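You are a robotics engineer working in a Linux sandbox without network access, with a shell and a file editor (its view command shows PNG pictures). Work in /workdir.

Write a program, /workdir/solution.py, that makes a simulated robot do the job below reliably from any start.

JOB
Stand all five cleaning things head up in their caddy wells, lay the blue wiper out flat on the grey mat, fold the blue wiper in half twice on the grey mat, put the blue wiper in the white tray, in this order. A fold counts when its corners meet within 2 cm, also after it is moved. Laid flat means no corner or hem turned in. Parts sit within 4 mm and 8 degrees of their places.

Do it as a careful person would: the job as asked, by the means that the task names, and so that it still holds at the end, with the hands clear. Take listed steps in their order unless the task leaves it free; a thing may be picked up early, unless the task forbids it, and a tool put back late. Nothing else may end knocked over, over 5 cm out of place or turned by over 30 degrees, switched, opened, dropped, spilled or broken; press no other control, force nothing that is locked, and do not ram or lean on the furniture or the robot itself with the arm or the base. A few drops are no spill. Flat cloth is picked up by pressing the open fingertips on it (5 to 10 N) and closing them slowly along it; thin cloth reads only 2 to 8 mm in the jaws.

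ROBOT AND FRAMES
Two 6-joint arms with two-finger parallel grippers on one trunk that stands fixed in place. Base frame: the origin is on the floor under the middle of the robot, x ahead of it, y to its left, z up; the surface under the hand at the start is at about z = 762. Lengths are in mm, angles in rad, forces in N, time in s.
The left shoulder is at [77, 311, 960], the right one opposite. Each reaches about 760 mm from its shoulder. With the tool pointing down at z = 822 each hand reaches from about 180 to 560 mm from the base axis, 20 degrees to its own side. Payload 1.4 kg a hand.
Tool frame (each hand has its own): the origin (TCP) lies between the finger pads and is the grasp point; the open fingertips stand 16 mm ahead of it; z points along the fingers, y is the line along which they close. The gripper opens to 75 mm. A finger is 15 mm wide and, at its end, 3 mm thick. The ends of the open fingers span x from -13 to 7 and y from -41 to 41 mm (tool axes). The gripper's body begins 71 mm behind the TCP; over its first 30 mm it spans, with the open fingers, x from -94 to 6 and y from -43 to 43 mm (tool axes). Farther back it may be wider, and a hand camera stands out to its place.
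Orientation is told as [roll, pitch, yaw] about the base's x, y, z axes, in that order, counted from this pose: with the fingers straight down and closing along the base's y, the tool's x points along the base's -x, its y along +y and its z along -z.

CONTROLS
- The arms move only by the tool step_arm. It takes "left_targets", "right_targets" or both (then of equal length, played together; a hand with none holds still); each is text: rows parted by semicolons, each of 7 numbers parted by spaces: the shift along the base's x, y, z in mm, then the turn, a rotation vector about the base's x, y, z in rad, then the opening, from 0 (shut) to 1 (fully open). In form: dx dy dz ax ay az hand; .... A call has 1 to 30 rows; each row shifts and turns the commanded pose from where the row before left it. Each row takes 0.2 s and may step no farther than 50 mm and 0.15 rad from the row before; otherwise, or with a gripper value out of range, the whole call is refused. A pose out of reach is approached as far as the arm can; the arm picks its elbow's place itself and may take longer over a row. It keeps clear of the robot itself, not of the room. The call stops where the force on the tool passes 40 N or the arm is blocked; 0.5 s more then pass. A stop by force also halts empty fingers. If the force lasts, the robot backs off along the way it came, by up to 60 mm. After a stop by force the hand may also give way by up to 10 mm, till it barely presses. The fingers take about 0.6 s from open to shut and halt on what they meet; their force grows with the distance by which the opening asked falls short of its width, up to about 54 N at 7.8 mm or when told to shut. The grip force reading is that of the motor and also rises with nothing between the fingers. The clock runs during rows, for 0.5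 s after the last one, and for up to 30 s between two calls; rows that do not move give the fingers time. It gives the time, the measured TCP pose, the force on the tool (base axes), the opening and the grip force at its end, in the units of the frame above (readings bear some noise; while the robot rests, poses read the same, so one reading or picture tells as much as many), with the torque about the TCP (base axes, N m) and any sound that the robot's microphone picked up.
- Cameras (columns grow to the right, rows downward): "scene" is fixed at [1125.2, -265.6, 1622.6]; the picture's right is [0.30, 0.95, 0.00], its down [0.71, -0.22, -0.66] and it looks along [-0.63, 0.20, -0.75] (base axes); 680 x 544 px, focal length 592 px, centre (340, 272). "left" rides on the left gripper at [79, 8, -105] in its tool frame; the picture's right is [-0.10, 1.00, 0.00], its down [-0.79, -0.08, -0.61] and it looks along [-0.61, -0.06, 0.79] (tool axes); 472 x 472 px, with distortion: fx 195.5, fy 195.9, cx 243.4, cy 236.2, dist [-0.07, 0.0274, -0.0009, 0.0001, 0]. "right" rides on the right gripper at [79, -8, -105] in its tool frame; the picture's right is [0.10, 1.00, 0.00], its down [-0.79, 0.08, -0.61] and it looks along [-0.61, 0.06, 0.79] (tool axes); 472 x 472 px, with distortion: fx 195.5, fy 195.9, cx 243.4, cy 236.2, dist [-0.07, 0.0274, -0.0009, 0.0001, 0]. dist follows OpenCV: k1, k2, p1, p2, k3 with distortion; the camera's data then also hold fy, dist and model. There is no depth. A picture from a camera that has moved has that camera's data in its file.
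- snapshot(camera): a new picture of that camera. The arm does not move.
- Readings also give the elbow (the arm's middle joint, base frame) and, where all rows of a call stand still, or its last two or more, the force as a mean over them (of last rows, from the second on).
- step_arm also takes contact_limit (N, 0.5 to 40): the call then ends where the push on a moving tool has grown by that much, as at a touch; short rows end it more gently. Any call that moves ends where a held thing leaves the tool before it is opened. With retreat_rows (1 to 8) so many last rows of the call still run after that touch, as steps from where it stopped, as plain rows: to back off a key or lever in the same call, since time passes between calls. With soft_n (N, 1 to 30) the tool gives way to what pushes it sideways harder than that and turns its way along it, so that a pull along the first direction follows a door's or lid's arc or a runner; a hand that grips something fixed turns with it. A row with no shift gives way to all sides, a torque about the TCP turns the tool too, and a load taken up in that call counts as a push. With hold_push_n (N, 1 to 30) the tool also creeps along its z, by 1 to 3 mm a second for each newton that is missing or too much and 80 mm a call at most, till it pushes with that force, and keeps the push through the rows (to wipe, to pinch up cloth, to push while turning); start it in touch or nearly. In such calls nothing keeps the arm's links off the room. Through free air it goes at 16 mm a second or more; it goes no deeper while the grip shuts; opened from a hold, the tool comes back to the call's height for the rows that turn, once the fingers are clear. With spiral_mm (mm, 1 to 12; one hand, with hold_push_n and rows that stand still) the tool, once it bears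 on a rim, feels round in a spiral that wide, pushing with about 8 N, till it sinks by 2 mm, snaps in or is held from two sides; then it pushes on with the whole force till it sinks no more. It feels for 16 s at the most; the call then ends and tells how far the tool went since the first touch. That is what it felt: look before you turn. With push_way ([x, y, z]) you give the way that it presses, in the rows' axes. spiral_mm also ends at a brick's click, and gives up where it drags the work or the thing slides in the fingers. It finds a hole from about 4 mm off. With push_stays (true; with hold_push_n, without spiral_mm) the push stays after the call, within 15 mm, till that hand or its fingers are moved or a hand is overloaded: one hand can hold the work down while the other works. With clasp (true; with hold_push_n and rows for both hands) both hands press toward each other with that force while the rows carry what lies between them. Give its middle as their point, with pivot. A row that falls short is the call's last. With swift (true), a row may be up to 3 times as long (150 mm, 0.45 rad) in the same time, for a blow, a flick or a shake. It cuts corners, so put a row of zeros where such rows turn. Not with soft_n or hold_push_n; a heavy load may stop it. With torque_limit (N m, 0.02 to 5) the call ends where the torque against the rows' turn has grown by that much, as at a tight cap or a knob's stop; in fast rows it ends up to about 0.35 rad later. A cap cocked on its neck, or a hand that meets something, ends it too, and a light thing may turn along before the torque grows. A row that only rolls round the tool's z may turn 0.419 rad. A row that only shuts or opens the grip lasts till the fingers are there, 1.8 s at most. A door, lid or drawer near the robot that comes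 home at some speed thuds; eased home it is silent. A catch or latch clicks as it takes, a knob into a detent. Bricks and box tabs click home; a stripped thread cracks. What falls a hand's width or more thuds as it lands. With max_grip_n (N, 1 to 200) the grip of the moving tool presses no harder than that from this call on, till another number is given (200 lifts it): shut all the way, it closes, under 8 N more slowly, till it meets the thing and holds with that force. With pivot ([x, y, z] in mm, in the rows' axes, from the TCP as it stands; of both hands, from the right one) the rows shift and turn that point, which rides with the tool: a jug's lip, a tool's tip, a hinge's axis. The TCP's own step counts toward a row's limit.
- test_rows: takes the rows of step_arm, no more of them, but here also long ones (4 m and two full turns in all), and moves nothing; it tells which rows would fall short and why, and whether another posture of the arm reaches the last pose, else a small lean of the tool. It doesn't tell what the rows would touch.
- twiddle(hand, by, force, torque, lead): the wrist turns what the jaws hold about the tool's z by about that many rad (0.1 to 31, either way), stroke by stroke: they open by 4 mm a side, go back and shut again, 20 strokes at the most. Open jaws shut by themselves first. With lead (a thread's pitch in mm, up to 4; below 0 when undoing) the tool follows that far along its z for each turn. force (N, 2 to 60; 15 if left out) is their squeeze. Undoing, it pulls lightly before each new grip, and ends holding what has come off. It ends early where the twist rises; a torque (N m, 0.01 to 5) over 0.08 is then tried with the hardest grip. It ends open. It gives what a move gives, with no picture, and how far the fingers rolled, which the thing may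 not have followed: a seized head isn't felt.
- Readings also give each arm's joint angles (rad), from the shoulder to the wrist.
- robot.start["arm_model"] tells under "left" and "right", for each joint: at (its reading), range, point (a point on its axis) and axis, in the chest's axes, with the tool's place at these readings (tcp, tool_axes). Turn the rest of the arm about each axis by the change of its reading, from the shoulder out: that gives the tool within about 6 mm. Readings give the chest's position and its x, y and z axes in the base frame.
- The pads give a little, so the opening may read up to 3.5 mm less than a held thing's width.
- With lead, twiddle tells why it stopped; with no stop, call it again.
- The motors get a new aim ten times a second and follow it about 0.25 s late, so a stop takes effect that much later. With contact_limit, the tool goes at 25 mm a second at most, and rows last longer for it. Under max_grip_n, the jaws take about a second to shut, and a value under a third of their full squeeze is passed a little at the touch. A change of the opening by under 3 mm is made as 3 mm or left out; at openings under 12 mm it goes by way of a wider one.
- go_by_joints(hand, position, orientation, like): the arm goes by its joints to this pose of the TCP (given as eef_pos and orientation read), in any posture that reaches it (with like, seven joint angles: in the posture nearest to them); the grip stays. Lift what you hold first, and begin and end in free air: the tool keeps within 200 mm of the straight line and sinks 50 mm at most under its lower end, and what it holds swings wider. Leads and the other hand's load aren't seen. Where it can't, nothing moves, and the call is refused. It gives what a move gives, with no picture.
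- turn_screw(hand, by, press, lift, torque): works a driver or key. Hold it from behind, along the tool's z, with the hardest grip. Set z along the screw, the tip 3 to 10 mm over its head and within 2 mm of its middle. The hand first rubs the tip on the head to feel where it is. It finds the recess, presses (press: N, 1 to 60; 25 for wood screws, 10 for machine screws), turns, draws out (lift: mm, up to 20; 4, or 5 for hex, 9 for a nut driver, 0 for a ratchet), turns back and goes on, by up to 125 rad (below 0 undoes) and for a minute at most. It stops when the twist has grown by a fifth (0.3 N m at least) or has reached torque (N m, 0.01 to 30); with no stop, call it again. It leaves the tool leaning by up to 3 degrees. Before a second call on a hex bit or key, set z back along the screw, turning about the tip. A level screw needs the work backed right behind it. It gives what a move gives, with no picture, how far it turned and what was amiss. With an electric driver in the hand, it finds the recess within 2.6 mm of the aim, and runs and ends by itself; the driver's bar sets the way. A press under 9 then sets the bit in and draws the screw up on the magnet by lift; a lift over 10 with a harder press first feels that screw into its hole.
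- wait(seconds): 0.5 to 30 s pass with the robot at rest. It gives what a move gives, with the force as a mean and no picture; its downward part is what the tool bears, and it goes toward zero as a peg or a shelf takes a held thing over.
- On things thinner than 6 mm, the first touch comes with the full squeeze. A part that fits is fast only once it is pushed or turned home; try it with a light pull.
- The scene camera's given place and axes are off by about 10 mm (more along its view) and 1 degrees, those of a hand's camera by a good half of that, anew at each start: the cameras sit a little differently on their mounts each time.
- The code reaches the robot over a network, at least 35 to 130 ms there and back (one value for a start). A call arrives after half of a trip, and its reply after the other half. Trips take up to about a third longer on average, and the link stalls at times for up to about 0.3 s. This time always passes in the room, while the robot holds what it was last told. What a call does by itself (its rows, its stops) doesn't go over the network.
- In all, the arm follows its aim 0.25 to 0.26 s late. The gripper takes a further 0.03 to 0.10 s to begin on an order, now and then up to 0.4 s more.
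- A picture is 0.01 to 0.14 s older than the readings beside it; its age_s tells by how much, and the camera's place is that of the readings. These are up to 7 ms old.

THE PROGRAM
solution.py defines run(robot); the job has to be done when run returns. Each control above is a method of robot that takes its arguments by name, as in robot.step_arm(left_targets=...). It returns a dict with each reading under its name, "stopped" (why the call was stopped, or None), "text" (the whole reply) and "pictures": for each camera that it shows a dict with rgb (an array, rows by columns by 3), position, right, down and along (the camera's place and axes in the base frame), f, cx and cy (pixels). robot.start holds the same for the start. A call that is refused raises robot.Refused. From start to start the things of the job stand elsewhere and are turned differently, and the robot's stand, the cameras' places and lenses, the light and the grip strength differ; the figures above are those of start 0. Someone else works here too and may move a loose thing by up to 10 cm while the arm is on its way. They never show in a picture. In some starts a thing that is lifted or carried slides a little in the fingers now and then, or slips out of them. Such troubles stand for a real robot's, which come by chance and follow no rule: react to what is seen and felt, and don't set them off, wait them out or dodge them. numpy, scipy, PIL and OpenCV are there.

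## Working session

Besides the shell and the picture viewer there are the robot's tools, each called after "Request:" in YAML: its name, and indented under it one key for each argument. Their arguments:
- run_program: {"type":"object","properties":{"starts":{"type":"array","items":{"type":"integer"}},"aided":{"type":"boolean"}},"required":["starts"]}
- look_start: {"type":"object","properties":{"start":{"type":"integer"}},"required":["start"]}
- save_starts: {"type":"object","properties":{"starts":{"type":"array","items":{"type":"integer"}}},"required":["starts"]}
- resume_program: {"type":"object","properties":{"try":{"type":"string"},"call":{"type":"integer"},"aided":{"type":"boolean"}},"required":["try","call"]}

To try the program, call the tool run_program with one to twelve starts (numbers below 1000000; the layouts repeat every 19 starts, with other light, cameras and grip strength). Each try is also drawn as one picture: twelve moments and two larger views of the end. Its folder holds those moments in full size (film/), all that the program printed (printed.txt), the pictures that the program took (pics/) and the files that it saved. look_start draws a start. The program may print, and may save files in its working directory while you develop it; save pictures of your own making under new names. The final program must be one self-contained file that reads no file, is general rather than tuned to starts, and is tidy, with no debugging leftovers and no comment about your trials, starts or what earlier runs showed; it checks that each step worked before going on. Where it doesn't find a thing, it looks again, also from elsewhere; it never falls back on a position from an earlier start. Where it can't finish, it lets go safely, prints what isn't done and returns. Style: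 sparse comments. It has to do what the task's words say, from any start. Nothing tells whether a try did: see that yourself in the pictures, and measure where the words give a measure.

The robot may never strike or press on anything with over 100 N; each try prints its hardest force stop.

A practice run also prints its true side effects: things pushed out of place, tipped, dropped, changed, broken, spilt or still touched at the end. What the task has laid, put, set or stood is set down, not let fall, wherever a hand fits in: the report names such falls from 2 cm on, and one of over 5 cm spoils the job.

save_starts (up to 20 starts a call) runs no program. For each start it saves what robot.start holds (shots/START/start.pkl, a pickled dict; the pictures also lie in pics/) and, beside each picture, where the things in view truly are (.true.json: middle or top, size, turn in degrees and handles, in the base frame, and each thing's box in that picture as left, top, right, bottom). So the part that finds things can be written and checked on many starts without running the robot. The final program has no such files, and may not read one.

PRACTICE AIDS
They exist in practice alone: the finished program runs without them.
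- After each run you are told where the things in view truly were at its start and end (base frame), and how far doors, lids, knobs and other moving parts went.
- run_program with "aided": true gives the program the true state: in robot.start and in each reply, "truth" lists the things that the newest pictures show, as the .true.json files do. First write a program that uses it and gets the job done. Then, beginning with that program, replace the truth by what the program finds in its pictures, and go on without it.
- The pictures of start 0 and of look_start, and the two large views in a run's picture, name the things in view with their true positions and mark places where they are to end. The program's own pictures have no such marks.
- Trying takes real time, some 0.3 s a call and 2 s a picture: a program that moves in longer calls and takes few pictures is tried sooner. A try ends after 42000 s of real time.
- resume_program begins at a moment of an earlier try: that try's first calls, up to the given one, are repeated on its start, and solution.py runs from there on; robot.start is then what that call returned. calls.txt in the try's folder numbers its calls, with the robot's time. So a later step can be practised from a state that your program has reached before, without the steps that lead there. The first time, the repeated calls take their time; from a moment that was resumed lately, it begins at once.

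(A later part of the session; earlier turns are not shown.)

```bash
cd /workdir && cat src/geom.py src/kin.py src/cam.py
```

```text
import time

import cv2
import numpy as np
from scipy import ndimage, optimize
from scipy.spatial.transform import Rotation

X, Y, Z = np.eye(3)
TOOL_DOWN = np.diag([-1.0, 1.0, -1.0])
SIDES = ("left", "right")


def vec(*values):
    return np.array(values, float)


def norm(v):
    return float(np.linalg.norm(v))


def unit(v):
    v = np.asarray(v, float)
    return v / np.maximum(np.linalg.norm(v, axis=-1, keepdims=True), 1e-9)


def rot(rotvec):
    return cv2.Rodrigues(np.asarray(rotvec, float))[0]


def rotvec(R):
    return Rotation.from_matrix(R[:3, :3]).as_rotvec()


def wrap(angle, period=2 * np.pi):
    return (angle + period / 2) % period - period / 2


def heading(angle):
    return vec(np.cos(angle), np.sin(angle), 0)


def bearing(v):
    return float(np.arctan2(v[1], v[0]))


def pose(p=(0, 0, 0), R=None):
    T = np.eye(4)
    T[:3, 3] = p
    if R is not None:
        T[:3, :3] = R
    return T


def inv(T):
    return pose(-T[:3, :3].T @ T[:3, 3], T[:3, :3].T)


def apply(T, points):
    return np.asarray(points, float) @ T[:3, :3].T + T[:3, 3]


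def shifted(T, shift):
    return pose(T[:3, 3] + shift, T[:3, :3])


def nudged(T, twist):
    """T shifted by twist[:3] and turned about its own origin by twist[3:]."""
    return pose(T[:3, 3] + twist[:3], rot(twist[3:]) @ T[:3, :3])


def twist_between(A, B):
    return np.r_[B[:3, 3] - A[:3, 3], rotvec(B[:3, :3] @ A[:3, :3].T)]


def tool_pose(p, yaw=0.0, lean=0.0, way=0.0):
    """Fingers down, turned by yaw, then leaned so that they point toward the heading `way`."""
    return pose(p, rot(lean * np.cross(heading(way), Z)) @ rot(yaw * Z) @ TOOL_DOWN)
def turns(axis, angles):
    """Rotation matrices about one axis for an array of angles."""
    K = np.cross(np.eye(3), axis)
    angles = np.asarray(angles, float)[..., None, None]
    return np.eye(3) + np.sin(angles) * K + (1 - np.cos(angles)) * (K @ K)


class Chain:
    """Kinematics of an arm with a base turn, three parallel joints and two crossing wrist joints."""

    JOINTS = [0, 1, 3, 4, 5, 6]

    def __init__(self, start, side):
        model = start["arm_model"][side]
        chest = pose(start["chest position"])
        pick = lambda key: np.array(model[key], float)[self.JOINTS]
        self.at, self.range = pick("at"), pick("range")
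        self.point, self.axis = apply(chest, pick("point")), unit(pick("axis"))
        R = Rotation.from_matrix(np.array(model["tool_axes"], float).T).as_matrix()
        self.tool = chest @ pose(model["tcp"], R)
        self.base = self.point[0]
        self.outward = np.cross(self.axis[1], Z)
        wrist = self.point[4] + self.axis[4] * ((self.point[5] - self.point[4]) @ self.axis[4])
        self.wrist = apply(inv(self.tool), wrist)
        self.links = self.in_plane(np.array([*self.point[1:4], wrist]))

    def in_plane(self, points):
        """Height plus i times reach: a turn of the parallel joints is then a complex factor."""
        return points[..., 2] + 1j * ((points - self.base) @ self.outward)

    def frames(self, q):
        """Tool pose, joint points and joint axes for joint angles (..., 6)."""
        q = np.asarray(q, float)
        R, t = np.broadcast_to(np.eye(3), q.shape[:-1] + (3, 3)), np.zeros(3)
        points, axes = [], []
        for j in range(6):
            points.append(R @ self.point[j] + t)
            axes.append(R @ self.axis[j])
            R = R @ turns(self.axis[j], q[..., j] - self.at[j])
            t = points[j] - R @ self.point[j]
        T = np.zeros(q.shape[:-1] + (4, 4))
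        T[..., :3, :3], T[..., :3, 3], T[..., 3, 3] = R, t, 1
        return T @ self.tool, np.stack(points, -2), np.stack(axes, -2)

    def forward(self, q):
        return self.frames(q)[0]

    def inverse(self, T):
        """Joint angles (elbow up) for tool poses (..., 4, 4); beyond its reach the elbow's is far out of range."""
        R = T[..., :3, :3]
        wrist = R @ self.wrist + T[..., :3, 3] - self.base
        swing = wrap(np.arctan2(wrist[..., 1], wrist[..., 0]) - bearing(self.outward))
        M = turns(Z, -swing) @ R @ self.tool[:3, :3].T
        across, fifth, sixth = self.axis[1], self.axis[4], self.axis[5]
        aim = M @ sixth
        slope, level = across @ np.cross(fifth, sixth), across @ sixth
        sway = np.arcsin(np.clip(aim @ across * np.sign(slope), -1, 1)) - np.arctan(level / slope)
        flat = lambda v: v[..., 2] + 1j * (v @ self.outward)
        pitch = np.angle(flat(aim) / flat(turns(fifth, sway) @ sixth))
        spun = np.swapaxes(turns(across, pitch) @ turns(fifth, sway), -1, -2) @ M @ fifth
        roll = np.arctan2(spun @ np.cross(sixth, fifth), spun @ fifth)
        upper, fore, last = np.diff(self.links)
        span = (wrist[..., 2] + self.base[2] + 1j * np.hypot(wrist[..., 0], wrist[..., 1])
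                - last * np.exp(1j * pitch) - self.links[0])
        cosine = (np.abs(span) ** 2 - abs(upper) ** 2 - abs(fore) ** 2) / (2 * abs(upper) * abs(fore))
        elbow = np.arccos(np.clip(cosine, -1, 1)) - np.angle(fore / upper)
        shoulder = np.angle(span / (upper + fore * np.exp(1j * elbow)))
        q = self.at + np.stack([swing * self.axis[0, 2], shoulder, elbow - np.maximum(cosine - 1, 0) * 5,
                                pitch - shoulder - elbow, sway, roll], -1)
        middle = self.range.mean(1)
        return middle + wrap(q - middle)

    def margin(self, q):
        """How far the joints are from their ends; a nearly straight elbow counts as one."""
        low = self.range[:, 0] + vec(0, 0, 0.25, 0, 0.1, 0)
        high = self.range[:, 1] - vec(0, 0, 0, 0, 0.1, 0)
        return np.minimum(q - low, high - q).min(-1)

    def loads(self, q):
        """Rough gravity torques on the joints, N m."""
        T, points, axes = self.frames(q)
        hand = T[..., :3, :3] @ vec(-45, 0, -90) + T[..., :3, 3]
        centres = np.concatenate([(points[..., 1:5, :] + points[..., 2:6, :]) / 2, hand[..., None, :]], -2)
        weights = vec(11.8, 8.8, 4.4, 3.9, 6.9) * (np.arange(1, 6) >= np.arange(6)[:, None])
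        moments = weights @ centres - weights.sum(1)[:, None] * points
        return (np.cross(moments, -Z) * axes).sum(-1) / 1000
# Ranges of log(red / green), log(blue / green) and brightness, where the mat reads (140, 140, 140).
COLOURS = {
    "mat": ((-0.08, 0.10), (-0.07, 0.07), (80, 215)),
    "table": ((-1.6, -0.13), (-0.25, 0.03), (12, 170)),
    "wiper": ((-0.85, -0.15), (0.14, 0.50), (28, 255)),
    "slate": ((-0.22, 0.00), (0.10, 0.32), (50, 215)),
    "white": ((-0.13, 0.12), (-0.10, 0.08), (70, 260)),
    "tray": ((-0.06, 0.12), (-0.09, 0.06), (95, 260)),
    "frosted": ((-0.15, 0.15), (-0.10, 0.08), (45, 220)),
    "black": ((-0.10, 0.25), (-0.08, 0.22), (5, 95)),
    "green": ((-1.8, -0.35), (-0.9, -0.33), (25, 170)),
    "orange": ((0.25, 1.3), (-1.9, -0.35), (55, 260)),
    "yellow": ((-0.03, 0.20), (-2.2, -0.50), (70, 260)),
    "blue": ((-2.6, -0.45), (0.28, 1.0), (35, 260)),
    "bristle": ((0.08, 0.28), (-0.50, -0.16), (50, 235)),
}


def likeness(rgb, colour):
    red, green, blue = (rgb[..., k] + 6.0 for k in range(3))
    value = np.maximum(np.maximum(red, green), blue) - 6.0
    soft = 0.035 + 1.2 / green
    (r0, r1), (b0, b1), (v0, v1) = COLOURS[colour]
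    r, b = np.log(red / green), np.log(blue / green)
    out = (np.maximum(np.maximum(r0 - r, r - r1), 0) ** 2 + np.maximum(np.maximum(b0 - b, b - b1), 0) ** 2) / soft ** 2
    out += (np.maximum(v0 - value, 0) / (0.15 * v0)) ** 2 + (np.maximum(value - v1, 0) / (0.1 * v1)) ** 2
    return np.exp(-0.5 * out)


class View:
    """A colour-balanced picture with its lens and the camera's pose."""

    def __init__(self, picture, gain=(1.06, 1.0, 1.0)):
        self.raw = np.asarray(picture["rgb"])
        self.height, self.width = self.raw.shape[:2]
        axes = np.array([picture[k] for k in ("right", "down", "along")], float).T
        self.told = pose(picture["position"], Rotation.from_matrix(axes).as_matrix())
        self.pose, self.spread = self.told, None
        self.focal = vec(picture["f"], picture.get("fy", picture["f"]))
        self.centre = vec(picture["cx"], picture["cy"]) - 0.5
        self.dist = np.array(picture.get("dist", [0] * 5), float)
        self.image = cv2.GaussianBlur(self.raw.astype(np.float32), (0, 0), 0.6) * np.float32(gain)
        self.covered = np.zeros((self.height, self.width), np.float32)
        self.maps = {}

    @property
    def eye(self):
        return self.pose[:3, 3]

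    def distort(self, x, y):
        k1, k2, p1, p2, k3 = self.dist
        r2 = np.minimum(x * x + y * y, 5.0)
        gain = 1 + r2 * (k1 + r2 * (k2 + r2 * k3))
        return (x * gain + 2 * p1 * x * y + p2 * (r2 + 2 * x * x),
                y * gain + p1 * (r2 + 2 * y * y) + 2 * p2 * x * y)

    def pixels(self, local):
        depth = np.maximum(local[..., 2], 0.01)
        bent = self.distort(local[..., 0] / depth, local[..., 1] / depth)
        return np.stack(bent, -1) * self.focal + self.centre

    def project(self, points):
        return self.pixels(apply(inv(self.pose), points))

    def rays(self, pixels):
        seen = (np.asarray(pixels, float) - self.centre) / self.focal
        flat = seen.copy()
        for _ in range(12):
            flat += 0.8 * (seen - np.stack(self.distort(flat[..., 0], flat[..., 1]), -1))
        return unit(np.concatenate([flat, np.ones_like(flat[..., :1])], -1)) @ self.pose[:3, :3].T

    def on_level(self, pixels, z):
        rays = self.rays(pixels)
        return self.eye + rays * (z - self.eye[2]) / np.minimum(rays[..., 2:], -1e-3)

    def sample(self, pixels, image=None):
        image = self.image if image is None else image
        shape = np.shape(pixels)[:-1]
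        flat = np.clip(np.reshape(pixels, (-1, 2)), -10, 2000)
        padded = np.zeros(((len(flat) // 512 + 1) * 512, 2), np.float32)
        padded[:len(flat)] = flat
        got = cv2.remap(image, padded.reshape(-1, 512, 2), None, cv2.INTER_LINEAR, borderMode=cv2.BORDER_REPLICATE)
        return got.reshape(len(padded), -1)[:len(flat)].reshape(shape + image.shape[2:])

    def shows(self, pixels, border=3):
        inside = ((pixels[..., 0] > border) & (pixels[..., 0] < self.width - 1 - border)
                  & (pixels[..., 1] > border) & (pixels[..., 1] < self.height - 1 - border))
        return inside & (self.sample(pixels, self.covered) < 0.5)

    def map(self, colour):
        if colour not in self.maps:
            self.maps[colour] = likeness(self.image, colour).astype(np.float32)
        return self.maps[colour]

    def evidence(self, points, colour):
        """How much the picture shows this colour at these places, and which of them it shows at all."""
        pixels = self.project(points)
        shown = self.shows(pixels)
        return self.sample(pixels, self.map(colour)) * shown, shown

    def cover(self, corners):
        """Marks what a convex solid with these corners hides."""
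        local = apply(inv(self.pose), corners)
        pairs = np.triu_indices(len(local), 1)
        local = np.concatenate([local[pairs[0]] * f + local[pairs[1]] * (1 - f) for f in np.linspace(0, 1, 5)])
        local = local[local[:, 2] > 0.3 * np.linalg.norm(local, axis=1)]
        if len(local) > 2:
            hull = cv2.convexHull(np.round(self.pixels(local)).astype(np.int32))
            cv2.fillConvexPoly(self.covered, hull, 1.0)
```

```bash
cd /workdir && cat src/shape.py src/models.py src/arm.py
```

```text
class Shape:
    """A stack of round or oblong sections along z: (foot, top, half size at foot, at top, colour)."""

    def __init__(self, sections, step=3.0, beside=None):
        self.sections, self.step, self.beside = sections, step, beside
        self.round = np.isscalar(sections[0][2])
        self.length = max(section[1] for section in sections)
        self.radius = max(norm(np.atleast_1d(half)) for section in sections for half in section[2:4])
        self.edges = []
        for foot, top, low, high, colour in sections:
            if colour:
                self.add_solid(self.ring(low, foot), self.ring(high, top), colour)

    def ring(self, half, z):
        if self.round:
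            angles = np.arange(40) * np.pi / 20
            return np.c_[half * np.cos(angles), half * np.sin(angles), np.full(40, z)]
        return np.c_[np.array([[1, -1], [1, 1], [-1, 1], [-1, -1]]) * half, np.full(4, z)]

    def add_edge(self, a, b, faces, colour):
        count = max(1, round(norm(b - a) / self.step))
        for f in (np.arange(count) + 0.5) / count:
            self.edges.append((a + f * (b - a), unit(b - a), *faces, min(1.0, norm(b - a) / self.step), colour))
        self.table = None

    def add_solid(self, low, high, colour):
        sides = unit(np.cross(np.roll(low, -1, 0) - low, high - low))
        for k, side in enumerate(sides):
            after = (k + 1) % len(low)
            self.add_edge(low[k], low[after], (side, -Z, side - Z), colour)
            self.add_edge(high[k], high[after], (side, Z, side + Z), colour)
            self.add_edge(low[k], high[k], (side, sides[k - 1], side + sides[k - 1]), colour)

    def add_rim(self, ring, colour, hole=False):
        """The border of a level face: an edge from whichever side above it is seen."""
        for a, b in zip(ring, np.roll(ring, -1, 0)):
            self.add_edge(a, b, (Z, -Z, np.cross(b - a, -Z if hole else Z)), colour)

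    def gap(self, local):
        """Distance of points from the surface, below zero inside."""
        gaps = []
        for foot, top, low, high, _ in self.sections:
            f = np.clip((local[..., 2] - foot) / (top - foot), 0, 1)
            if self.round:
                across = [np.hypot(local[..., 0], local[..., 1]) - (low + f * (high - low))]
            else:
                across = [np.abs(local[..., k]) - (low[k] + f * (high[k] - low[k])) for k in (0, 1)]
            parts = np.array(across + [np.maximum(foot - local[..., 2], local[..., 2] - top)])
            gaps.append(np.sqrt((np.maximum(parts, 0) ** 2).sum(0)) + np.minimum(parts.max(0), 0))
        return np.min(gaps, 0)

    def outline(self, eye):
        """Points of the outline seen from eye, with tangent, outward direction, weight and colour."""
        if self.table is None:
            self.table = [np.array(column) for column in zip(*self.edges)]
        point, tangent, first, second, out, weight, colour = self.table
        toward = unit(eye - point)
        keep = ((first * toward).sum(1) > 0) != ((second * toward).sum(1) > 0)
        return point[keep], tangent[keep], unit(out[keep]), weight[keep], colour[keep]


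class Body:
    """A shape at a pose, with the covariance of that pose (None where it is taken as known)."""

    def __init__(self, shape, T=None, spread=None):
        self.shape, self.pose, self.spread = shape, T, spread
        self.found = self.share = 0.0

    def gap(self, points):
        return self.shape.gap(apply(inv(self.pose), points))


def spread_of(shift, turn):
    return np.diag(np.r_[np.broadcast_to(shift, 3), np.radians(np.broadcast_to(turn, 3))] ** 2)


def hidden(points, eye, solids):
    out = np.zeros(len(points), bool)
    if len(points) and solids:
        runs = np.r_[np.arange(2, 30, 3.0), np.arange(30, 220, 6.0)]
        along = points[:, None] + unit(eye - points)[:, None] * runs[:, None]
        for solid in solids:
            out |= solid.gap(along).min(1) < -0.3
    return out


def find_edges(view, pixels, normals, colours, reach, beside):
    """Searches along each normal for the place where its colour ends."""
    offsets = np.arange(-reach - 3, reach + 3.01, 0.5)
    profile = view.sample(pixels[:, None] + normals[:, None] * offsets[:, None])
    width = len(offsets) - 12
    part = lambda shift: profile[:, 6 + shift:6 + shift + width]
    inner, outer = (part(-3) + part(-4)) / 2, (part(3) + part(4)) / 2
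    slope = np.linalg.norm(part(1) - part(-1), axis=2)
    score = np.zeros(slope.shape)
    for colour in set(colours):
        rows = colours == colour
        other = likeness(outer[rows], beside) if beside else 1 - likeness(outer[rows], colour)
        if colour == "slate":
            other = np.maximum(other, np.clip((inner[rows].sum(2) / (outer[rows].sum(2) + 1) - 1.1) * 4, 0, 1))
        score[rows] = likeness(inner[rows], colour) * other
    score *= slope / (slope + 0.06 * inner.max(2) + 3) * np.exp(-0.4 * (offsets[6:-6] / reach) ** 2)
    score[:, 1:-1] *= (slope[:, 1:-1] >= slope[:, :-2]) & (slope[:, 1:-1] >= slope[:, 2:])
    best = score[:, 1:-1].argmax(1) + 1
    rows = np.arange(len(pixels))
    before, peak, after = (slope[rows, best + k] for k in (-1, 0, 1))
    found = offsets[6:-6][best] + 0.25 * (before - after) / np.minimum(before - 2 * peak + after, -1e-3)
    found = pixels + normals * found[:, None]
    return found, (score[rows, best] > 0.15) & view.shows(found)


def match_outline(view, body, reach, solids):
    point, tangent, out, weight, colour = body.shape.outline(apply(inv(body.pose), view.eye))
    world = apply(body.pose, point)
    pixels = view.project(world)
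    keep = view.shows(pixels)
    keep[keep] = ~hidden(world[keep], view.eye, solids)
    if not keep.any():
        return None
    point, world, pixels, weight = point[keep], world[keep], pixels[keep], weight[keep]
    tangent = view.project(world + 0.1 * tangent[keep] @ body.pose[:3, :3].T) - pixels
    normal = unit(np.c_[tangent[:, 1], -tangent[:, 0]])
    outward = view.project(world + 0.1 * out[keep] @ body.pose[:3, :3].T) - pixels
    normal *= np.where((outward * normal).sum(1) < 0, -1, 1)[:, None]
    weight = weight * np.minimum(np.linalg.norm(tangent, axis=1) * 10 * body.shape.step / 3, 1.5)
    found, good = find_edges(view, pixels, normal, colour[keep], reach, body.shape.beside)
    return point[good], found[good], normal[good], weight[good], weight.sum()


def align(views, bodies, reaches=(8, 4, 2, 2), others=()):
    """Moves the uncertain cameras and bodies until the outlines lie on the pictures' edges."""
    free = [item for item in (*views, *bodies) if item.spread is not None]
    slot = {id(item): slice(6 * k, 6 * k + 6) for k, item in enumerate(free)}
    start = [item.pose for item in free]
    prior = np.zeros((6 * len(free),) * 2)
    for item in free:
        prior[slot[id(item)], slot[id(item)]] = np.linalg.inv(item.spread)
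    x = np.zeros(len(prior))
    solids = [body for body in (*bodies, *others) if body.shape.length > 3]
    for reach in reaches:
        matches = [(view, body, match_outline(view, body, reach, solids)) for view in views for body in bodies]
        matches = [match for match in matches if match[2] is not None]
        for scale in (reach / 2, reach / 4, reach / 5):
            info, pull = np.zeros_like(prior), np.zeros_like(x)
            tally = {id(body): [0.0, 1e-6] for body in bodies}
            for view, body, (point, found, normal, weight, total) in matches:
                world = apply(body.pose, point)
                pixels = view.project(world)
                miss = ((pixels - found) * normal).sum(1)
                slope = np.stack([((view.project(world + 0.1 * a) - pixels) * normal).sum(1) * 10 for a in (X, Y, Z)], 1)
                J = np.zeros((len(point), len(x)))
                for item, sign in ((view, -1), (body, 1)):
                    if id(item) in slot:
                        J[:, slot[id(item)]] = sign * np.c_[slope, np.cross(world - item.pose[:3, 3], slope)]
                w = weight / (1 + (miss / max(scale, 0.5)) ** 2) ** 2 / (0.7 + 0.3 * reach) ** 2 * 2
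                info += J.T @ (J * w[:, None])
                pull += J.T @ (w * miss)
                tally[id(body)][0] += weight[np.abs(miss) < 1.2].sum()
                tally[id(body)][1] += total
            if free:
                x -= np.linalg.solve(info + prior, pull + prior @ x)
            for item, first in zip(free, start):
                item.pose = nudged(first, x[slot[id(item)]])
    for body in bodies:
        body.found, body.share = tally[id(body)][0], tally[id(body)][0] / tally[id(body)][1]
    for item in free:
        item.info = info[slot[id(item)], slot[id(item)]]
TABLE, MAT_TOP = 760.0, 761.2
MAT_HALF = vec(195.3, 200.3)
CADDY_HALF, CADDY_TOP = (106.0, 29.0), 34.2
# Each well's place along the caddy and its half size.
WELLS = {"alcohol dispenser": (-76.0, 22.5), "swab tube": (-24.0, 15.5), "flux pen": (14.0, 7.9),
         "board brush": (48.0, (10.7, 6.7)), "gel bottle": (86.0, 11.7)}
SHAPES = {
    "alcohol dispenser": Shape([(0, 34.7, 22.2, 22.2, "white"), (34.7, 60.3, 22, 22, "green"),
                                (60.3, 64, 22.2, 22.2, "white"), (64, 72, 22.2, 15, "white"),
                                (72, 86, 14, 14, None), (86, 92, 15, 18, None)]),
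    "swab tube": Shape([(0, 35, 15, 15, "frosted"), (35, 67.8, 15.2, 15.2, "orange"), (67.8, 71, 15, 15, None),
                        (71, 85, 15.5, 15.5, "orange")]),
    "flux pen": Shape([(0.5, 88.3, 7.5, 7.5, "yellow"), (88.3, 119, 7.5, 6.7, "black")]),
    "board brush": Shape([(0, 98, (10, 5), (10, 5), "black"), (98, 109.5, (10, 5), (10, 5), None),
                          (109.5, 128, (9.3, 5), (9.3, 5), "bristle")]),
    "gel bottle": Shape([(0, 32.7, 11, 11, "blue"), (32.7, 54.9, 11.3, 11.3, "white"), (54.9, 62.7, 11, 8.3, "blue"),
                         (62.7, 73.2, 6.7, 6.7, "white"), (73.2, 88, 3, 2, None)]),
}


def mat_shape():
    shape = Shape([(-2, 0, MAT_HALF, MAT_HALF, None)], step=9, beside="table")
    shape.add_rim(shape.ring(MAT_HALF, 0), "mat")
    return shape


def caddy_shape():
    shape = Shape([(0, CADDY_TOP, CADDY_HALF, CADDY_HALF, None)], step=4)
    shape.add_rim(shape.ring(CADDY_HALF, CADDY_TOP), "slate")
    for place, half in WELLS.values():
        shape.add_rim(Shape([(0, 1, half, half, None)]).ring(half, CADDY_TOP) + place * X, "slate", hole=True)
    return shape


MAT, CADDY = mat_shape(), caddy_shape()
TRAY = Shape([(0, 25, (109, 109), (110, 110), "tray")], step=8)
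FINGERTIP = vec(5.0, 38.3, 16.0)


class Arm:
    """One arm, with a model of how its true pose departs from the readings, learned from its camera."""

    # Joint offsets, base shift and turn, camera shift and turn, sag, play.
    USUAL = np.r_[np.zeros(18), np.radians([0.04, 0.07, 0.33, 0.2, 0.17])]
    DOUBT = np.r_[np.radians([0.5, 0.6, 0.8, 3, 2, 2]), 17, 10, 4, np.radians([0.2, 0.7, 1.0]),
                  4, 4, 7, np.radians([0.5] * 3), np.radians([0.03, 0.06, 0.15, 0.15, 0.1])]

    def __init__(self, start, side):
        self.side, self.sign = side, 1 if side == "left" else -1
        self.chain = Chain(start, side)
        self.error, self.doubt = self.USUAL.copy(), np.diag(self.DOUBT ** 2)
        self.sightings, self.tips = [], []
        self.opening = 1.0
        self.take(start)
        self.command = self.reading
        self.mount = inv(self.reading) @ View(start["pictures"][side]).told

    def take(self, reply):
        get = lambda key: np.array(reply[f"{self.side}_{key}"], float)
        self.reading = pose(get("eef_pos"), Rotation.from_euler("xyz", get("orientation")).as_matrix() @ TOOL_DOWN)
        self.joints = self.chain.inverse(self.reading)
        self.force, self.gap, self.squeeze = get("contact_force"), float(get("finger_gap")), float(get("finger_force"))

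    def slack(self, q, error):
        loads = self.chain.loads(q)
        slack = error[:6] + loads * np.r_[0, error[18:21], 0, 0]
        return slack + np.tanh(loads * 10) * np.r_[0, 0, 0, error[21:23], 0]

    def footing(self, error):
        return nudged(pose(self.chain.base), error[6:12]) @ pose(-self.chain.base)

    def tool_at(self, q, error=None):
        error = self.error if error is None else error
        return self.footing(error) @ self.chain.forward(q + self.slack(q, error))

    def true_mount(self, error=None):
        return self.mount @ nudged(np.eye(4), (self.error if error is None else error)[12:18])

    def joints_for(self, T):
        q = self.chain.inverse(inv(self.footing(self.error)) @ T)
        return q - self.slack(q - self.slack(q, self.error), self.error)

    def reaches(self, T, margin=0.04):
        return self.chain.margin(self.joints_for(np.asarray(T))) > margin

    @property
    def pose(self):
        return self.tool_at(self.joints)

    @property
    def aim(self):
        return self.tool_at(self.chain.inverse(self.command))

    @property
    def tip(self):
        return apply(self.pose, 16 * Z)

    def camera_spread(self, q):
        camera = lambda error: self.tool_at(q, error) @ self.true_mount(error)
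        now = camera(self.error)
        J = np.array([twist_between(now, camera(self.error + step)) for step in np.diag(self.DOUBT) * 0.01]).T
        J /= self.DOUBT * 0.01
        return J @ self.doubt @ J.T + spread_of(0.7, 0.15)

    def add_sighting(self, view, q):
        noise = spread_of(0.4, 0.1)
        values, vectors = np.linalg.eigh(view.info @ np.linalg.inv(np.eye(6) + noise @ view.info))
        self.sightings.append((q, view.pose, (vectors * np.sqrt(np.maximum(values, 0))).T))

    def add_fingertips(self, view):
        """Measures the points of the open fingers where they stand against the mat."""
        for way in (-1, 1):
            point = FINGERTIP * vec(1, way, 1)
            u, v = np.round(view.pixels(apply(inv(self.true_mount()), point))).astype(int)
            patch = view.image[v - 24:v + 25, u - 22:u + 23].mean(2)
            dark = cv2.resize(patch, None, fx=4, fy=4, interpolation=cv2.INTER_CUBIC) < 0.68 * np.median(patch[:8])
            rows = np.flatnonzero(dark.any(1))
            if len(rows) and 8 < rows[0] < 170 and np.median(view.map("mat")[v - 24:v + 4, u - 22:u + 23]) > 0.7:
                columns = np.nonzero(dark[rows[0]:rows[0] + 8])[1]
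                if np.ptp(columns) < 32:
                    apex = (vec(columns.mean(), rows[0] - 0.5) + 0.5) / 4 - 0.5 + (u - 22, v - 24)
                    self.tips.append((point, apex, view.pixels))

    def calibrate(self):
        q, seen, roots = (np.array(column) for column in zip(*self.sightings))

        def misses(scaled):
            error = self.USUAL + scaled * self.DOUBT
            mount = self.true_mount(error)
            cameras = self.tool_at(q, error) @ mount
            turn = Rotation.from_matrix(cameras[:, :3, :3] @ seen[:, :3, :3].transpose(0, 2, 1)).as_rotvec()
            twist = np.c_[cameras[:, :3, 3] - seen[:, :3, 3], turn]
            tips = [(pixels(apply(inv(mount), point)) - apex) / 0.6 for point, apex, pixels in self.tips]
            return np.r_[(roots @ twist[..., None]).ravel(), np.ravel(tips), scaled]

        first = (self.error - self.USUAL) / self.DOUBT
        fit = optimize.least_squares(misses, first, loss="soft_l1", f_scale=2.5, max_nfev=15)
        self.error = self.USUAL + fit.x * self.DOUBT
        self.doubt = np.linalg.inv(fit.jac.T @ fit.jac + 0.1 * np.eye(len(first))) * np.outer(self.DOUBT, self.DOUBT)
```

```bash
cd /workdir && cat src/rig.py src/debug.py exp_cal2.py dev.py
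```

```text
class Trouble(Exception):
    """Something that the current step can't cope with."""


def between(A, B, count):
    twist = twist_between(A, B)
    return [nudged(A, twist * (k + 1) / count) for k in range(count)]


def steps_for(A, B, speed):
    twist = twist_between(A, B)
    return max(1, int(np.ceil(max(norm(twist[:3]) / speed, norm(twist[3:]) * 335 / speed))))


def find_square(view, colour, half, z):
    """Pose of the level rectangle of this colour that stands out best from the table, with its score."""
    cell, best = 6.0, (-1.0, None)
    ticks = np.arange(-150, 151) * cell
    for yaw in np.radians(np.arange(-45, 45, 5)):
        frame = pose((450, 0, z), rot(yaw * Z))
        points = apply(frame, np.stack(np.meshgrid(ticks, ticks, [0], indexing="ij"), -1)[:, :, 0])
        own, table = (view.evidence(points, name)[0] for name in (colour, "table"))
        inner, outer = (tuple(np.round(2 * (np.array(half)[::-1] + more) / cell).astype(int) | 1) for more in (-3, 20))
        total = lambda image, size: cv2.boxFilter(image, -1, size, normalize=False, borderType=cv2.BORDER_CONSTANT)
        ring = (total(table - own, outer) - total(table - own, inner)) / (np.prod(outer) - np.prod(inner))
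        score = (total(own - table, inner) / np.prod(inner) + ring) / 2
        at = np.unravel_index(score.argmax(), score.shape)
        if score[at] > best[0]:
            best = (float(score[at]), pose(points[at], frame[:3, :3]))
    return best


class Rig:
    """The robot: motion in true poses, and pictures with true camera poses."""

    def __init__(self, robot):
        self.robot = robot
        self.arms = {side: Arm(robot.start, side) for side in SIDES}
        self.left, self.right = self.arms["left"], self.arms["right"]
        self.gains = {camera: vec(1.06, 1, 1) for camera in ("scene", *SIDES)}
        self.scene_pose = self.mat = None
        self.reply = robot.start

    def other(self, arm):
        return self.right if arm is self.left else self.left

    def note(self, reply):
        self.reply = reply
        for arm in self.arms.values():
            arm.take(reply)

    def wait(self, seconds):
        self.note(self.robot.wait(seconds=seconds))

    def play(self, paths, openings=None, **options):
        """Plays one row for each true pose; False if the robot stopped or fell short."""
        count = max(len(path) for path in paths.values())
        commands, grips = {}, {}
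        for arm, path in paths.items():
            path = np.array(list(path) + [path[-1]] * (count - len(path)))
            commands[arm] = arm.chain.forward(arm.joints_for(path))
            grips[arm] = np.broadcast_to((openings or {}).get(arm, arm.opening), count)
        rows = {arm: [] for arm in paths}
        for k in range(count):
            before = {arm: commands[arm][k - 1] if k else arm.command for arm in paths}
            parts = max(steps_for(before[arm], commands[arm][k], 49) for arm in paths)
            for arm in paths:
                twist = twist_between(before[arm], commands[arm][k]) / parts
                twist[np.abs(twist) < vec(*[0.02] * 3, *[1e-4] * 3)] = 0
                rows[arm] += [np.r_[twist, grips[arm][k]]] * parts
        for first in range(0, len(rows[arm]), 30):
            batch = {arm: rows[arm][first:first + 30] for arm in paths}
            text = {arm.side + "_targets": ";".join(" ".join(f"{v:.5f}" for v in row) for row in batch[arm]) for arm in paths}
            self.note(self.robot.step_arm(**text, **options))
            stopped = self.reply["stopped"] or any("out of reach" in key for key in self.reply)
            for arm in paths:
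                arm.opening = batch[arm][-1][6]
                for row in batch[arm]:
                    arm.command = nudged(arm.command, row[:6])
                if stopped or "hold_push_n" in options or "soft_n" in options:
                    arm.command = arm.reading
            if stopped:
                log("stopped", self.reply["stopped"], [self.reply[key] for key in self.reply if "out of reach" in key])  #DBG
                return False
        return True

    def move(self, goals, speed=40, openings=None, rest=0, **options):
        """Straight moves, together, through one pose or a list of poses for each arm."""
        stops = {arm: [arm.aim] + list(np.reshape(goal, (-1, 4, 4))) for arm, goal in goals.items()}
        paths = {arm: [] for arm in goals}
        for k in range(1, len(next(iter(stops.values())))):
            count = max(steps_for(way[k - 1], way[k], speed) for way in stops.values())
            for arm, way in stops.items():
                paths[arm] += between(way[k - 1], way[k], count)
        return self.play({arm: path + path[-1:] * rest for arm, path in paths.items()}, openings, **options)

    def swing(self, arm, goal, openings=None):
        """A move along which the joints turn evenly."""
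        path = self.joint_path(arm, arm.aim, goal)
        return self.play({arm: path}, openings)

    def joint_path(self, arm, start, goal, speed=42):
        first, last = arm.joints_for(np.array([start, goal]))
        rough = arm.tool_at(np.linspace(first, last, 7))
        count = max(steps_for(a, b, speed / 6) for a, b in zip(rough, rough[1:]))
        return arm.tool_at(np.linspace(first, last, count + 1)[1:])

    def grip(self, openings, rows=1, **options):
        still = {arm: [arm.aim] * rows for arm in openings}
        ramps = {arm: np.linspace(arm.opening, value, rows + 1)[1:] for arm, value in openings.items()}
        return self.play(still, ramps, **options)

    def look(self, camera, picture=None):
        picture = picture or self.robot.snapshot(camera=camera)["pictures"][camera]
        view = View(picture, self.gains[camera])
        view.name = camera
        if camera in self.arms:
            arm = self.arms[camera]
            view.pose = arm.pose @ arm.true_mount()
        elif self.scene_pose is not None:
            view.pose = self.scene_pose
        record(self, view, picture)  #DBG
        return view

    def balance(self, view):
        ticks = np.linspace(-0.9, 0.9, 25)
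        points = apply(self.mat.pose, np.stack(np.meshgrid(*np.outer(MAT_HALF, ticks), [0]), -1).reshape(-1, 3))
        pixels = view.project(points)
        colours = view.sample(pixels[view.shows(pixels)])
        colours = colours[likeness(colours, "white") > 0.1]
        if len(colours) > 40:
            grey = np.median(colours, 0)
            self.gains[view.name] = self.gains[view.name] * (140 if view.name == "scene" else grey[1]) / grey

    def find_mat(self):
        """Finds the mat, which then is the landmark for all cameras."""
        view = self.look("scene")
        score, place = find_square(view, "white", MAT_HALF, MAT_TOP)
        self.mat = Body(MAT, place, spread_of((15, 15, 0.01), (0.001, 0.001, 4)))
        self.balance(view)
        view = self.look("scene")
        view.spread = spread_of(10, 0.7)
        align([view], [self.mat], (14, 8, 4, 2, 2))
        self.mat.spread, self.scene_pose = None, view.pose
        return score > 0.3 and self.mat.share > 0.5

    def learn(self, arm):
        """Takes a picture with the hand's camera and improves the arm's model from the mat in it."""
        view = self.look(arm.side)
        self.register(arm, view)
        return view

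    def register(self, arm, view):
        view.spread = arm.camera_spread(arm.joints)
        doubt = np.sqrt(np.diag(view.spread))
        reach = min(40, 3 + 2 * doubt[:3].max() + 450 * doubt[3:].max())
        told = view.pose
        if not arm.sightings:
            view.pose = shifted(told, self.mat.pose[:3, 3] - find_square(view, "white", MAT_HALF, MAT_TOP)[1][:3, 3])
        align([view], [self.mat], [r for r in (40, 28, 18, 12, 8, 5) if r <= 1.4 * reach] + [3, 2, 2])
        view.spread = None
        log("register", arm.side, "reach %.0f found %.0f share %.2f" % (reach, self.mat.found, self.mat.share),  #DBG
            twist_between(told, view.pose) * vec(1, 1, 1, 57.3, 57.3, 57.3))  #DBG
        if self.mat.found < 50 or self.mat.share < 0.45:
            view.pose = told
            return False
        if not self.left.sightings + self.right.sightings:
            # The hand knows its place better than the scene camera knows the mat's.
            shift = (told[:3, 3] - view.eye) * vec(1, 1, 0)
            view.pose, self.mat.pose, self.scene_pose = (shifted(T, shift) for T in (view.pose, self.mat.pose, self.scene_pose))
        arm.add_sighting(view, arm.joints)
        arm.calibrate()
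        return True

    def calibrate(self, arm):
        """Shows the mat to the hand's camera from several postures."""
        centre, side = self.mat.pose[:3, 3], arm.sign
        looks = [(-20, 20, 235, 0.0, 0.15, 0.0), (10, 110, 200, -0.9, 0.3, -0.6), (30, -40, 180, 0.7, 0.35, 0.0),
                 (110, 90, 190, -1.5, 0.55, 0.0), (-70, 120, 170, -0.5, 0.5, -1.6), (-60, 10, 240, 0.2, 0.55, 0.2),
                 (-40, 170, 230, -1.3, 0.3, 1.0)]
        for x, y, z, yaw, lean, way in looks:
            place = centre + vec(x, y * side, z)
            place[0] = max(place[0], 350)
            for back in range(0, 200, 20):
                goal = tool_pose(place - back * unit((place - arm.chain.base) * vec(1, 1, 0)), yaw * side, lean, way * side)
                if arm.reaches(goal, 0.08):
                    self.swing(arm, goal, {arm: 1.0})
                    self.wait(0.5)
                    view = self.look(arm.side)
                    if self.register(arm, view):
                        if len(arm.sightings) == 1:
                            self.balance(view)
                        arm.add_fingertips(view)
                    break
        if len(arm.sightings) < 3:
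            raise Trouble(f"the {arm.side} hand's camera could not be calibrated on the mat")
        arm.calibrate()

    def park(self, arm):
        self.swing(arm, tool_pose((270, 440 * arm.sign, 1010), 0.5 * arm.sign, 0.15, 0.6 * arm.sign))
import pickle, os
np.set_printoptions(precision=2, suppress=True, linewidth=200)
LOG = []
STATE = {}
def log(*a):
    print("[%.0f]" % STATE["rig"].reply.get("t", 0) if "rig" in STATE else "", *a, flush=True)
class Spy:
    def __init__(s, robot):
        s.r = robot; s.start = robot.start; s.Refused = robot.Refused; s.truth = robot.start.get("truth"); s.n = 0
    def __getattr__(s, name):
        f = getattr(s.r, name)
        def call(**k):
            r = f(**k); s.n += 1
            if name == "snapshot": s.truth = r.get("truth")
            return r
        return call
def record(rig, view, picture):
    STATE["rig"] = rig
    view.number = rig.robot.n
    LOG.append(dict(n=rig.robot.n, cam=view.name, view=view, lens={k: v for k, v in picture.items() if k != "rgb"}, gain=rig.gains[view.name].copy(),
                    truth=rig.robot.truth, tools={s: a.pose for s, a in rig.arms.items()}, gaps={s: a.gap for s, a in rig.arms.items()},
                    joints={s: a.joints for s, a in rig.arms.items()}, t=rig.reply.get("t"), tag=STATE.get("tag")))
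    for e in LOG[-12:-11]:
        if "view" in e: e["pose"] = e.pop("view").pose
def dump(rig, **more):
    out = [{**{k: v for k, v in e.items() if k != "view"}, **({"pose": e["view"].pose} if "view" in e else {})} for e in LOG]
    arms = {s: dict(error=a.error, doubt=a.doubt, mount=a.mount, tips=[t[:2] for t in a.tips], sightings=a.sightings) for s, a in rig.arms.items()}
    start = {k: v for k, v in rig.robot.start.items() if k != "pictures"}
    pickle.dump(dict(log=out, arms=arms, mat=rig.mat.pose if rig.mat else None, scene=rig.scene_pose, start=start, gains=rig.gains, **more), open("log.pkl", "wb"))
def truth(rig, name):
    return next((t for t in rig.robot.truth or [] if name in t["name"]), None)
def run(robot):
    rig=Rig(Spy(robot))
    print('mat',rig.find_mat(),rig.mat.share,rig.mat.pose[:3,3],np.degrees(rotvec(rig.mat.pose)),truth(rig,'grey mat')['top'])
    rig.park(rig.left)
    for arm in (rig.right,rig.left):
        t0=time.process_time()
        rig.calibrate(arm); e=arm.error
        print(arm.side,len(arm.sightings),len(arm.tips),'cpu',time.process_time()-t0,np.degrees(e[:6]),e[6:9],np.degrees(e[9:12]),e[12:15],np.degrees(e[15:18]),np.degrees(e[18:]))
        rig.park(arm)
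    dump(rig)
import pickle,sys,glob,os,json
for f in open('/workdir/parts.txt').read().split(): exec(open(f'/workdir/src/{f}.py').read())
np.set_printoptions(precision=2,suppress=True,linewidth=170)
def save(name,im): cv2.imwrite('/workdir/v/'+name+'.png',np.ascontiguousarray(im[...,::-1]) if im.ndim==3 else im)
def grid(ims,nc):
    H=max(i.shape[0] for i in ims);W=max(i.shape[1] for i in ims); nr=(len(ims)+nc-1)//nc
    M=np.zeros((nr*H,nc*W,3),np.uint8)
    for k,im in enumerate(ims):
        if im.ndim==2: im=np.dstack([im]*3)
        M[k//nc*H:k//nc*H+im.shape[0],k%nc*W:k%nc*W+im.shape[1]]=im
    return M
def dots(im,px,col,s=1,r=1):
    for p in np.asarray(px).reshape(-1,2):
        if np.abs(p).max()<5000: cv2.circle(im,(int(round((p[0]+.5)*s-.5)),int(round((p[1]+.5)*s-.5))),r,col,-1)
def up(im,s): return cv2.resize(im,None,fx=s,fy=s,interpolation=cv2.INTER_CUBIC)
def truth_pose(t):
    n=t['name']; c=np.array(t['centre']); L=t['size'][2]; yaw=np.radians(t['yaw'])
    R=rot(yaw*Z)
    if t['tilt']>45: R=R@rot(np.pi/2*X)
    return pose(c-R[:,2]*L/2,R)
def tdict(tr): return {t['name'].replace('cleaning gel','gel'):t for t in tr}
def outline_im(v,bodies,s=3,reach=2,box=None,others=()):
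    im=up(np.clip(v.image,0,255).astype(np.uint8),s); allp=[]
    for b in bodies:
        p=b.shape.outline(apply(inv(b.pose),v.eye))[0]; w=apply(b.pose,p); w=w[~hidden(w,v.eye,[x for x in (*bodies,*others) if x.shape.length>3])]
        px=v.project(w); px=px[v.shows(px)]; allp.append(px); dots(im,px,(255,0,0),s)
        m=match_outline(v,b,reach,[x for x in (*bodies,*others) if x.shape.length>3])
        if m is not None: dots(im,m[1],(0,255,0),s)
    if box=='auto':
        a=np.concatenate(allp)
        if len(a): lo=np.maximum(a.min(0)-12,0).astype(int); hi=(a.max(0)+12).astype(int); im=im[lo[1]*s:hi[1]*s,lo[0]*s:hi[0]*s]
    return im
```

```bash
cd /workdir && ls runs runs/006_start0 | head -60; ls start0/pics; cat shots/0/pics/000_scene.true.json | python3 -c "
import json,sys
d=json.load(sys.stdin)
print(type(d))
for t in (d if isinstance(d,list) else d.get('things',[])): print(json.dumps(t)[:900])
"
```

```text
runs:
002_start0
003_start0
004_start0
004_start3
004_start7
005_start0
005_start5
006_start1
006_start13
006_start16
006_start2
006_start4
006_start5
006_start8
006_start9
000_left.json
000_left.png
000_right.json
000_right.png
000_scene.json
000_scene.png
<class 'dict'>
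{"name": "cleaning caddy", "centre": [390.0, 441.0, 778.0], "size": [212.0, 58.0, 36.0], "yaw": -166.0, "tilt": 0, "foot_top_z": [760.0, 796.0], "box": [504, 183, 601, 264]}
{"name": "alcohol dispenser", "centre": [415.0, 206.0, 806.0], "size": [44.0, 44.0, 92.0], "yaw": 11.0, "tilt": 0, "foot_top_z": [760.0, 852.0], "box": [442, 220, 469, 267]}
{"name": "swab tube", "centre": [405.0, 326.0, 803.0], "size": [31.0, 31.0, 86.0], "yaw": 45.0, "tilt": 0, "foot_top_z": [760.0, 846.0], "box": [496, 209, 520, 249]}
{"name": "flux pen", "centre": [266.0, 281.0, 767.0], "size": [15.0, 15.0, 120.0], "yaw": 1.0, "tilt": 90, "foot_top_z": [759.0, 776.0], "box": [430, 195, 481, 212]}
{"name": "board brush", "centre": [335.0, 279.0, 776.0], "size": [20.0, 12.0, 129.0], "yaw": 3.0, "tilt": 90, "foot_top_z": [770.0, 782.0], "box": [439, 210, 498, 233]}
{"name": "cleaning gel bottle", "centre": [536.0, 252.0, 804.0], "size": [22.0, 22.0, 88.0], "yaw": 68.0, "tilt": 0, "foot_top_z": [760.0, 848.0], "box": [496, 267, 514, 303]}
{"name": "blue wiper", "centre": [356.0, -339.0, 783.0], "corners": [[260.0, -319.0, 793.0], [380.0, -414.0, 766.0], [443.0, -372.0, 790.0], [383.0, -223.0, 763.0]], "top_z": 828.0, "own_corners": [[290.0, -286.0, 769.0], [348.0, -405.0, 761.0], [368.0, -409.0, 761.0], [383.0, -223.0, 763.0]], "lies_open": 0.27, "box": [137, 251, 240, 333]}
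{"name": "grey mat", "top": [455.0, -50.0, 762.0], "size": [396.0, 386.0], "yaw": -90.0}
{"name": "wiper tray", "top": [600.0, -375.0, 764.0], "size": [210.0, 210.0], "yaw": -90.0}
{"name": "white tray", "centre": [600.0, -375.0, 772.0], "size": [220.0, 220.0, 25.0], "yaw": -90.0, "tilt": 0, "foot_top_z": [760.0, 785.0], "box": [98, 340, 253, 497]}ls: cannot access 'runs/006_start0': No such file or directory
```

View /workdir/start0/pics/000_scene.png

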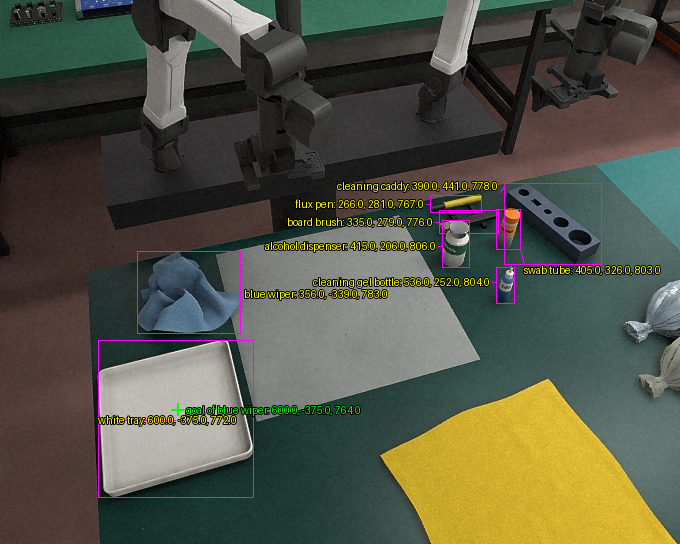

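```bash
cd /workdir && cat an9.py; ls runs/006_start1 runs/006_start1/pics | head -50; cat runs/006_start1/printed.txt | cut -c1-250
```

```text
exec(open('dev.py').read())
out=pickle.load(open('cal.pkl','rb'))
for s in out:
    D=pickle.load(open(f'runs/004_start{s}/log.pkl','rb')); T=tdict(D['start']['truth']); c=np.array(T['grey mat']['top']); c[2]=MAT_TOP
    for e,r in zip(D['log'],out[s]['rows']):
        v=View(e['pic']); v.spread=spread_of(20,4); m=Body(MAT,pose(c)); align([v],[m],(36,24,14,8,4,2,2))
        r['C']=v.pose; r['n']=m.found; r['rms']=0.1; r['info']=v.info
    print([int(r['n']) for r in out[s]['rows']])
pickle.dump(out,open('cal.pkl','wb'))
runs/006_start1:
calls.txt
film
film.png
log.pkl
pics
printed.txt
solution.py

runs/006_start1/pics:
000_left.json
000_left.png
000_right.json
000_right.png
000_scene.json
000_scene.png
001_scene.json
001_scene.png
002_scene.json
002_scene.png
006_right.json
006_right.png
010_right.json
010_right.png
014_right.json
014_right.png
018_right.json
018_right.png
021_right.json
021_right.png
025_right.json
025_right.png
029_right.json
029_right.png
034_left.json
034_left.png
037_left.json
037_left.png
041_left.json
041_left.png
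045_left.json
045_left.png
049_left.json
049_left.png
052_left.json
052_left.png
056_left.json
056_left.png
mat True 0.8937447500861 [466.8  -98.91 761.2 ] [-0.   -0.   -0.78] [455.0, -100.0, 762.0]
[5] register right reach 40 found 153 share 0.95 [17.14 -1.96 -5.16 -0.56  0.01 -0.45]
[9] register right reach 17 found 140 share 0.89 [ 0.75  5.58  0.32  0.18 -0.65  0.06]
[13] register right reach 9 found 118 share 0.91 [ 0.24  0.39 -0.56 -0.22  0.01 -0.03]
[18] register right reach 8 found 109 share 0.75 [ 1.16 -0.36  0.22 -0.02  0.04  0.18]
[23] register right reach 7 found 174 share 0.88 [-0.12  0.3  -0.28  0.07 -0.19 -0.03]
[26] register right reach 7 found 138 share 1.00 [-0.14  0.25 -1.19 -0.11  0.03  0.03]
[31] register right reach 7 found 178 share 0.78 [ 0.12  0.96  0.85  0.08 -0.04  0.03]
right 7 7 cpu 1.87155338 [-0.13 -0.11 -0.11  0.68 -0.49 -0.19] [-4.32  4.74 -0.27] [-0.12 -0.72 -0.56] [-2.4  -2.96 12.28] [ 0.1  -0.34 -0.44] [0.03 0.09 0.39 0.2  0.25]
[40] register left reach 40 found 209 share 0.97 [ -7.19 -19.16  -6.83  -2.49  -6.28   4.61]
[43] register left reach 18 found 184 share 0.93 [-3.84 -6.   -0.42  0.2   0.08 -0.06]
[48] register left reach 10 found 140 share 0.96 [-0.28  0.32 -0.06 -0.44 -0.2   0.  ]
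[54] register left reach 8 found 119 share 0.68 [ 1.03  1.27  1.23  0.63 -0.57  0.4 ]
[58] register left reach 7 found 174 share 0.85 [-0.57  1.89  0.06  0.63  0.47  0.03]
[62] register left reach 7 found 141 share 1.00 [-0.1  -0.67 -0.14 -0.23 -0.1  -0.08]
[66] register left reach 8 found 91 share 0.48 [ 0.96  0.01  0.13 -0.21 -0.47 -0.22]
left 7 6 cpu 2.1306064410000003 [ 0.04 -0.06  0.41 -6.35  3.28  4.84] [-27.41   1.51   5.23] [ 0.05 -0.58 -0.15] [1.77 2.06 7.94] [ 0.74 -0.47  0.17] [ 0.03  0.09  0.31  0.29 -0.05]
```

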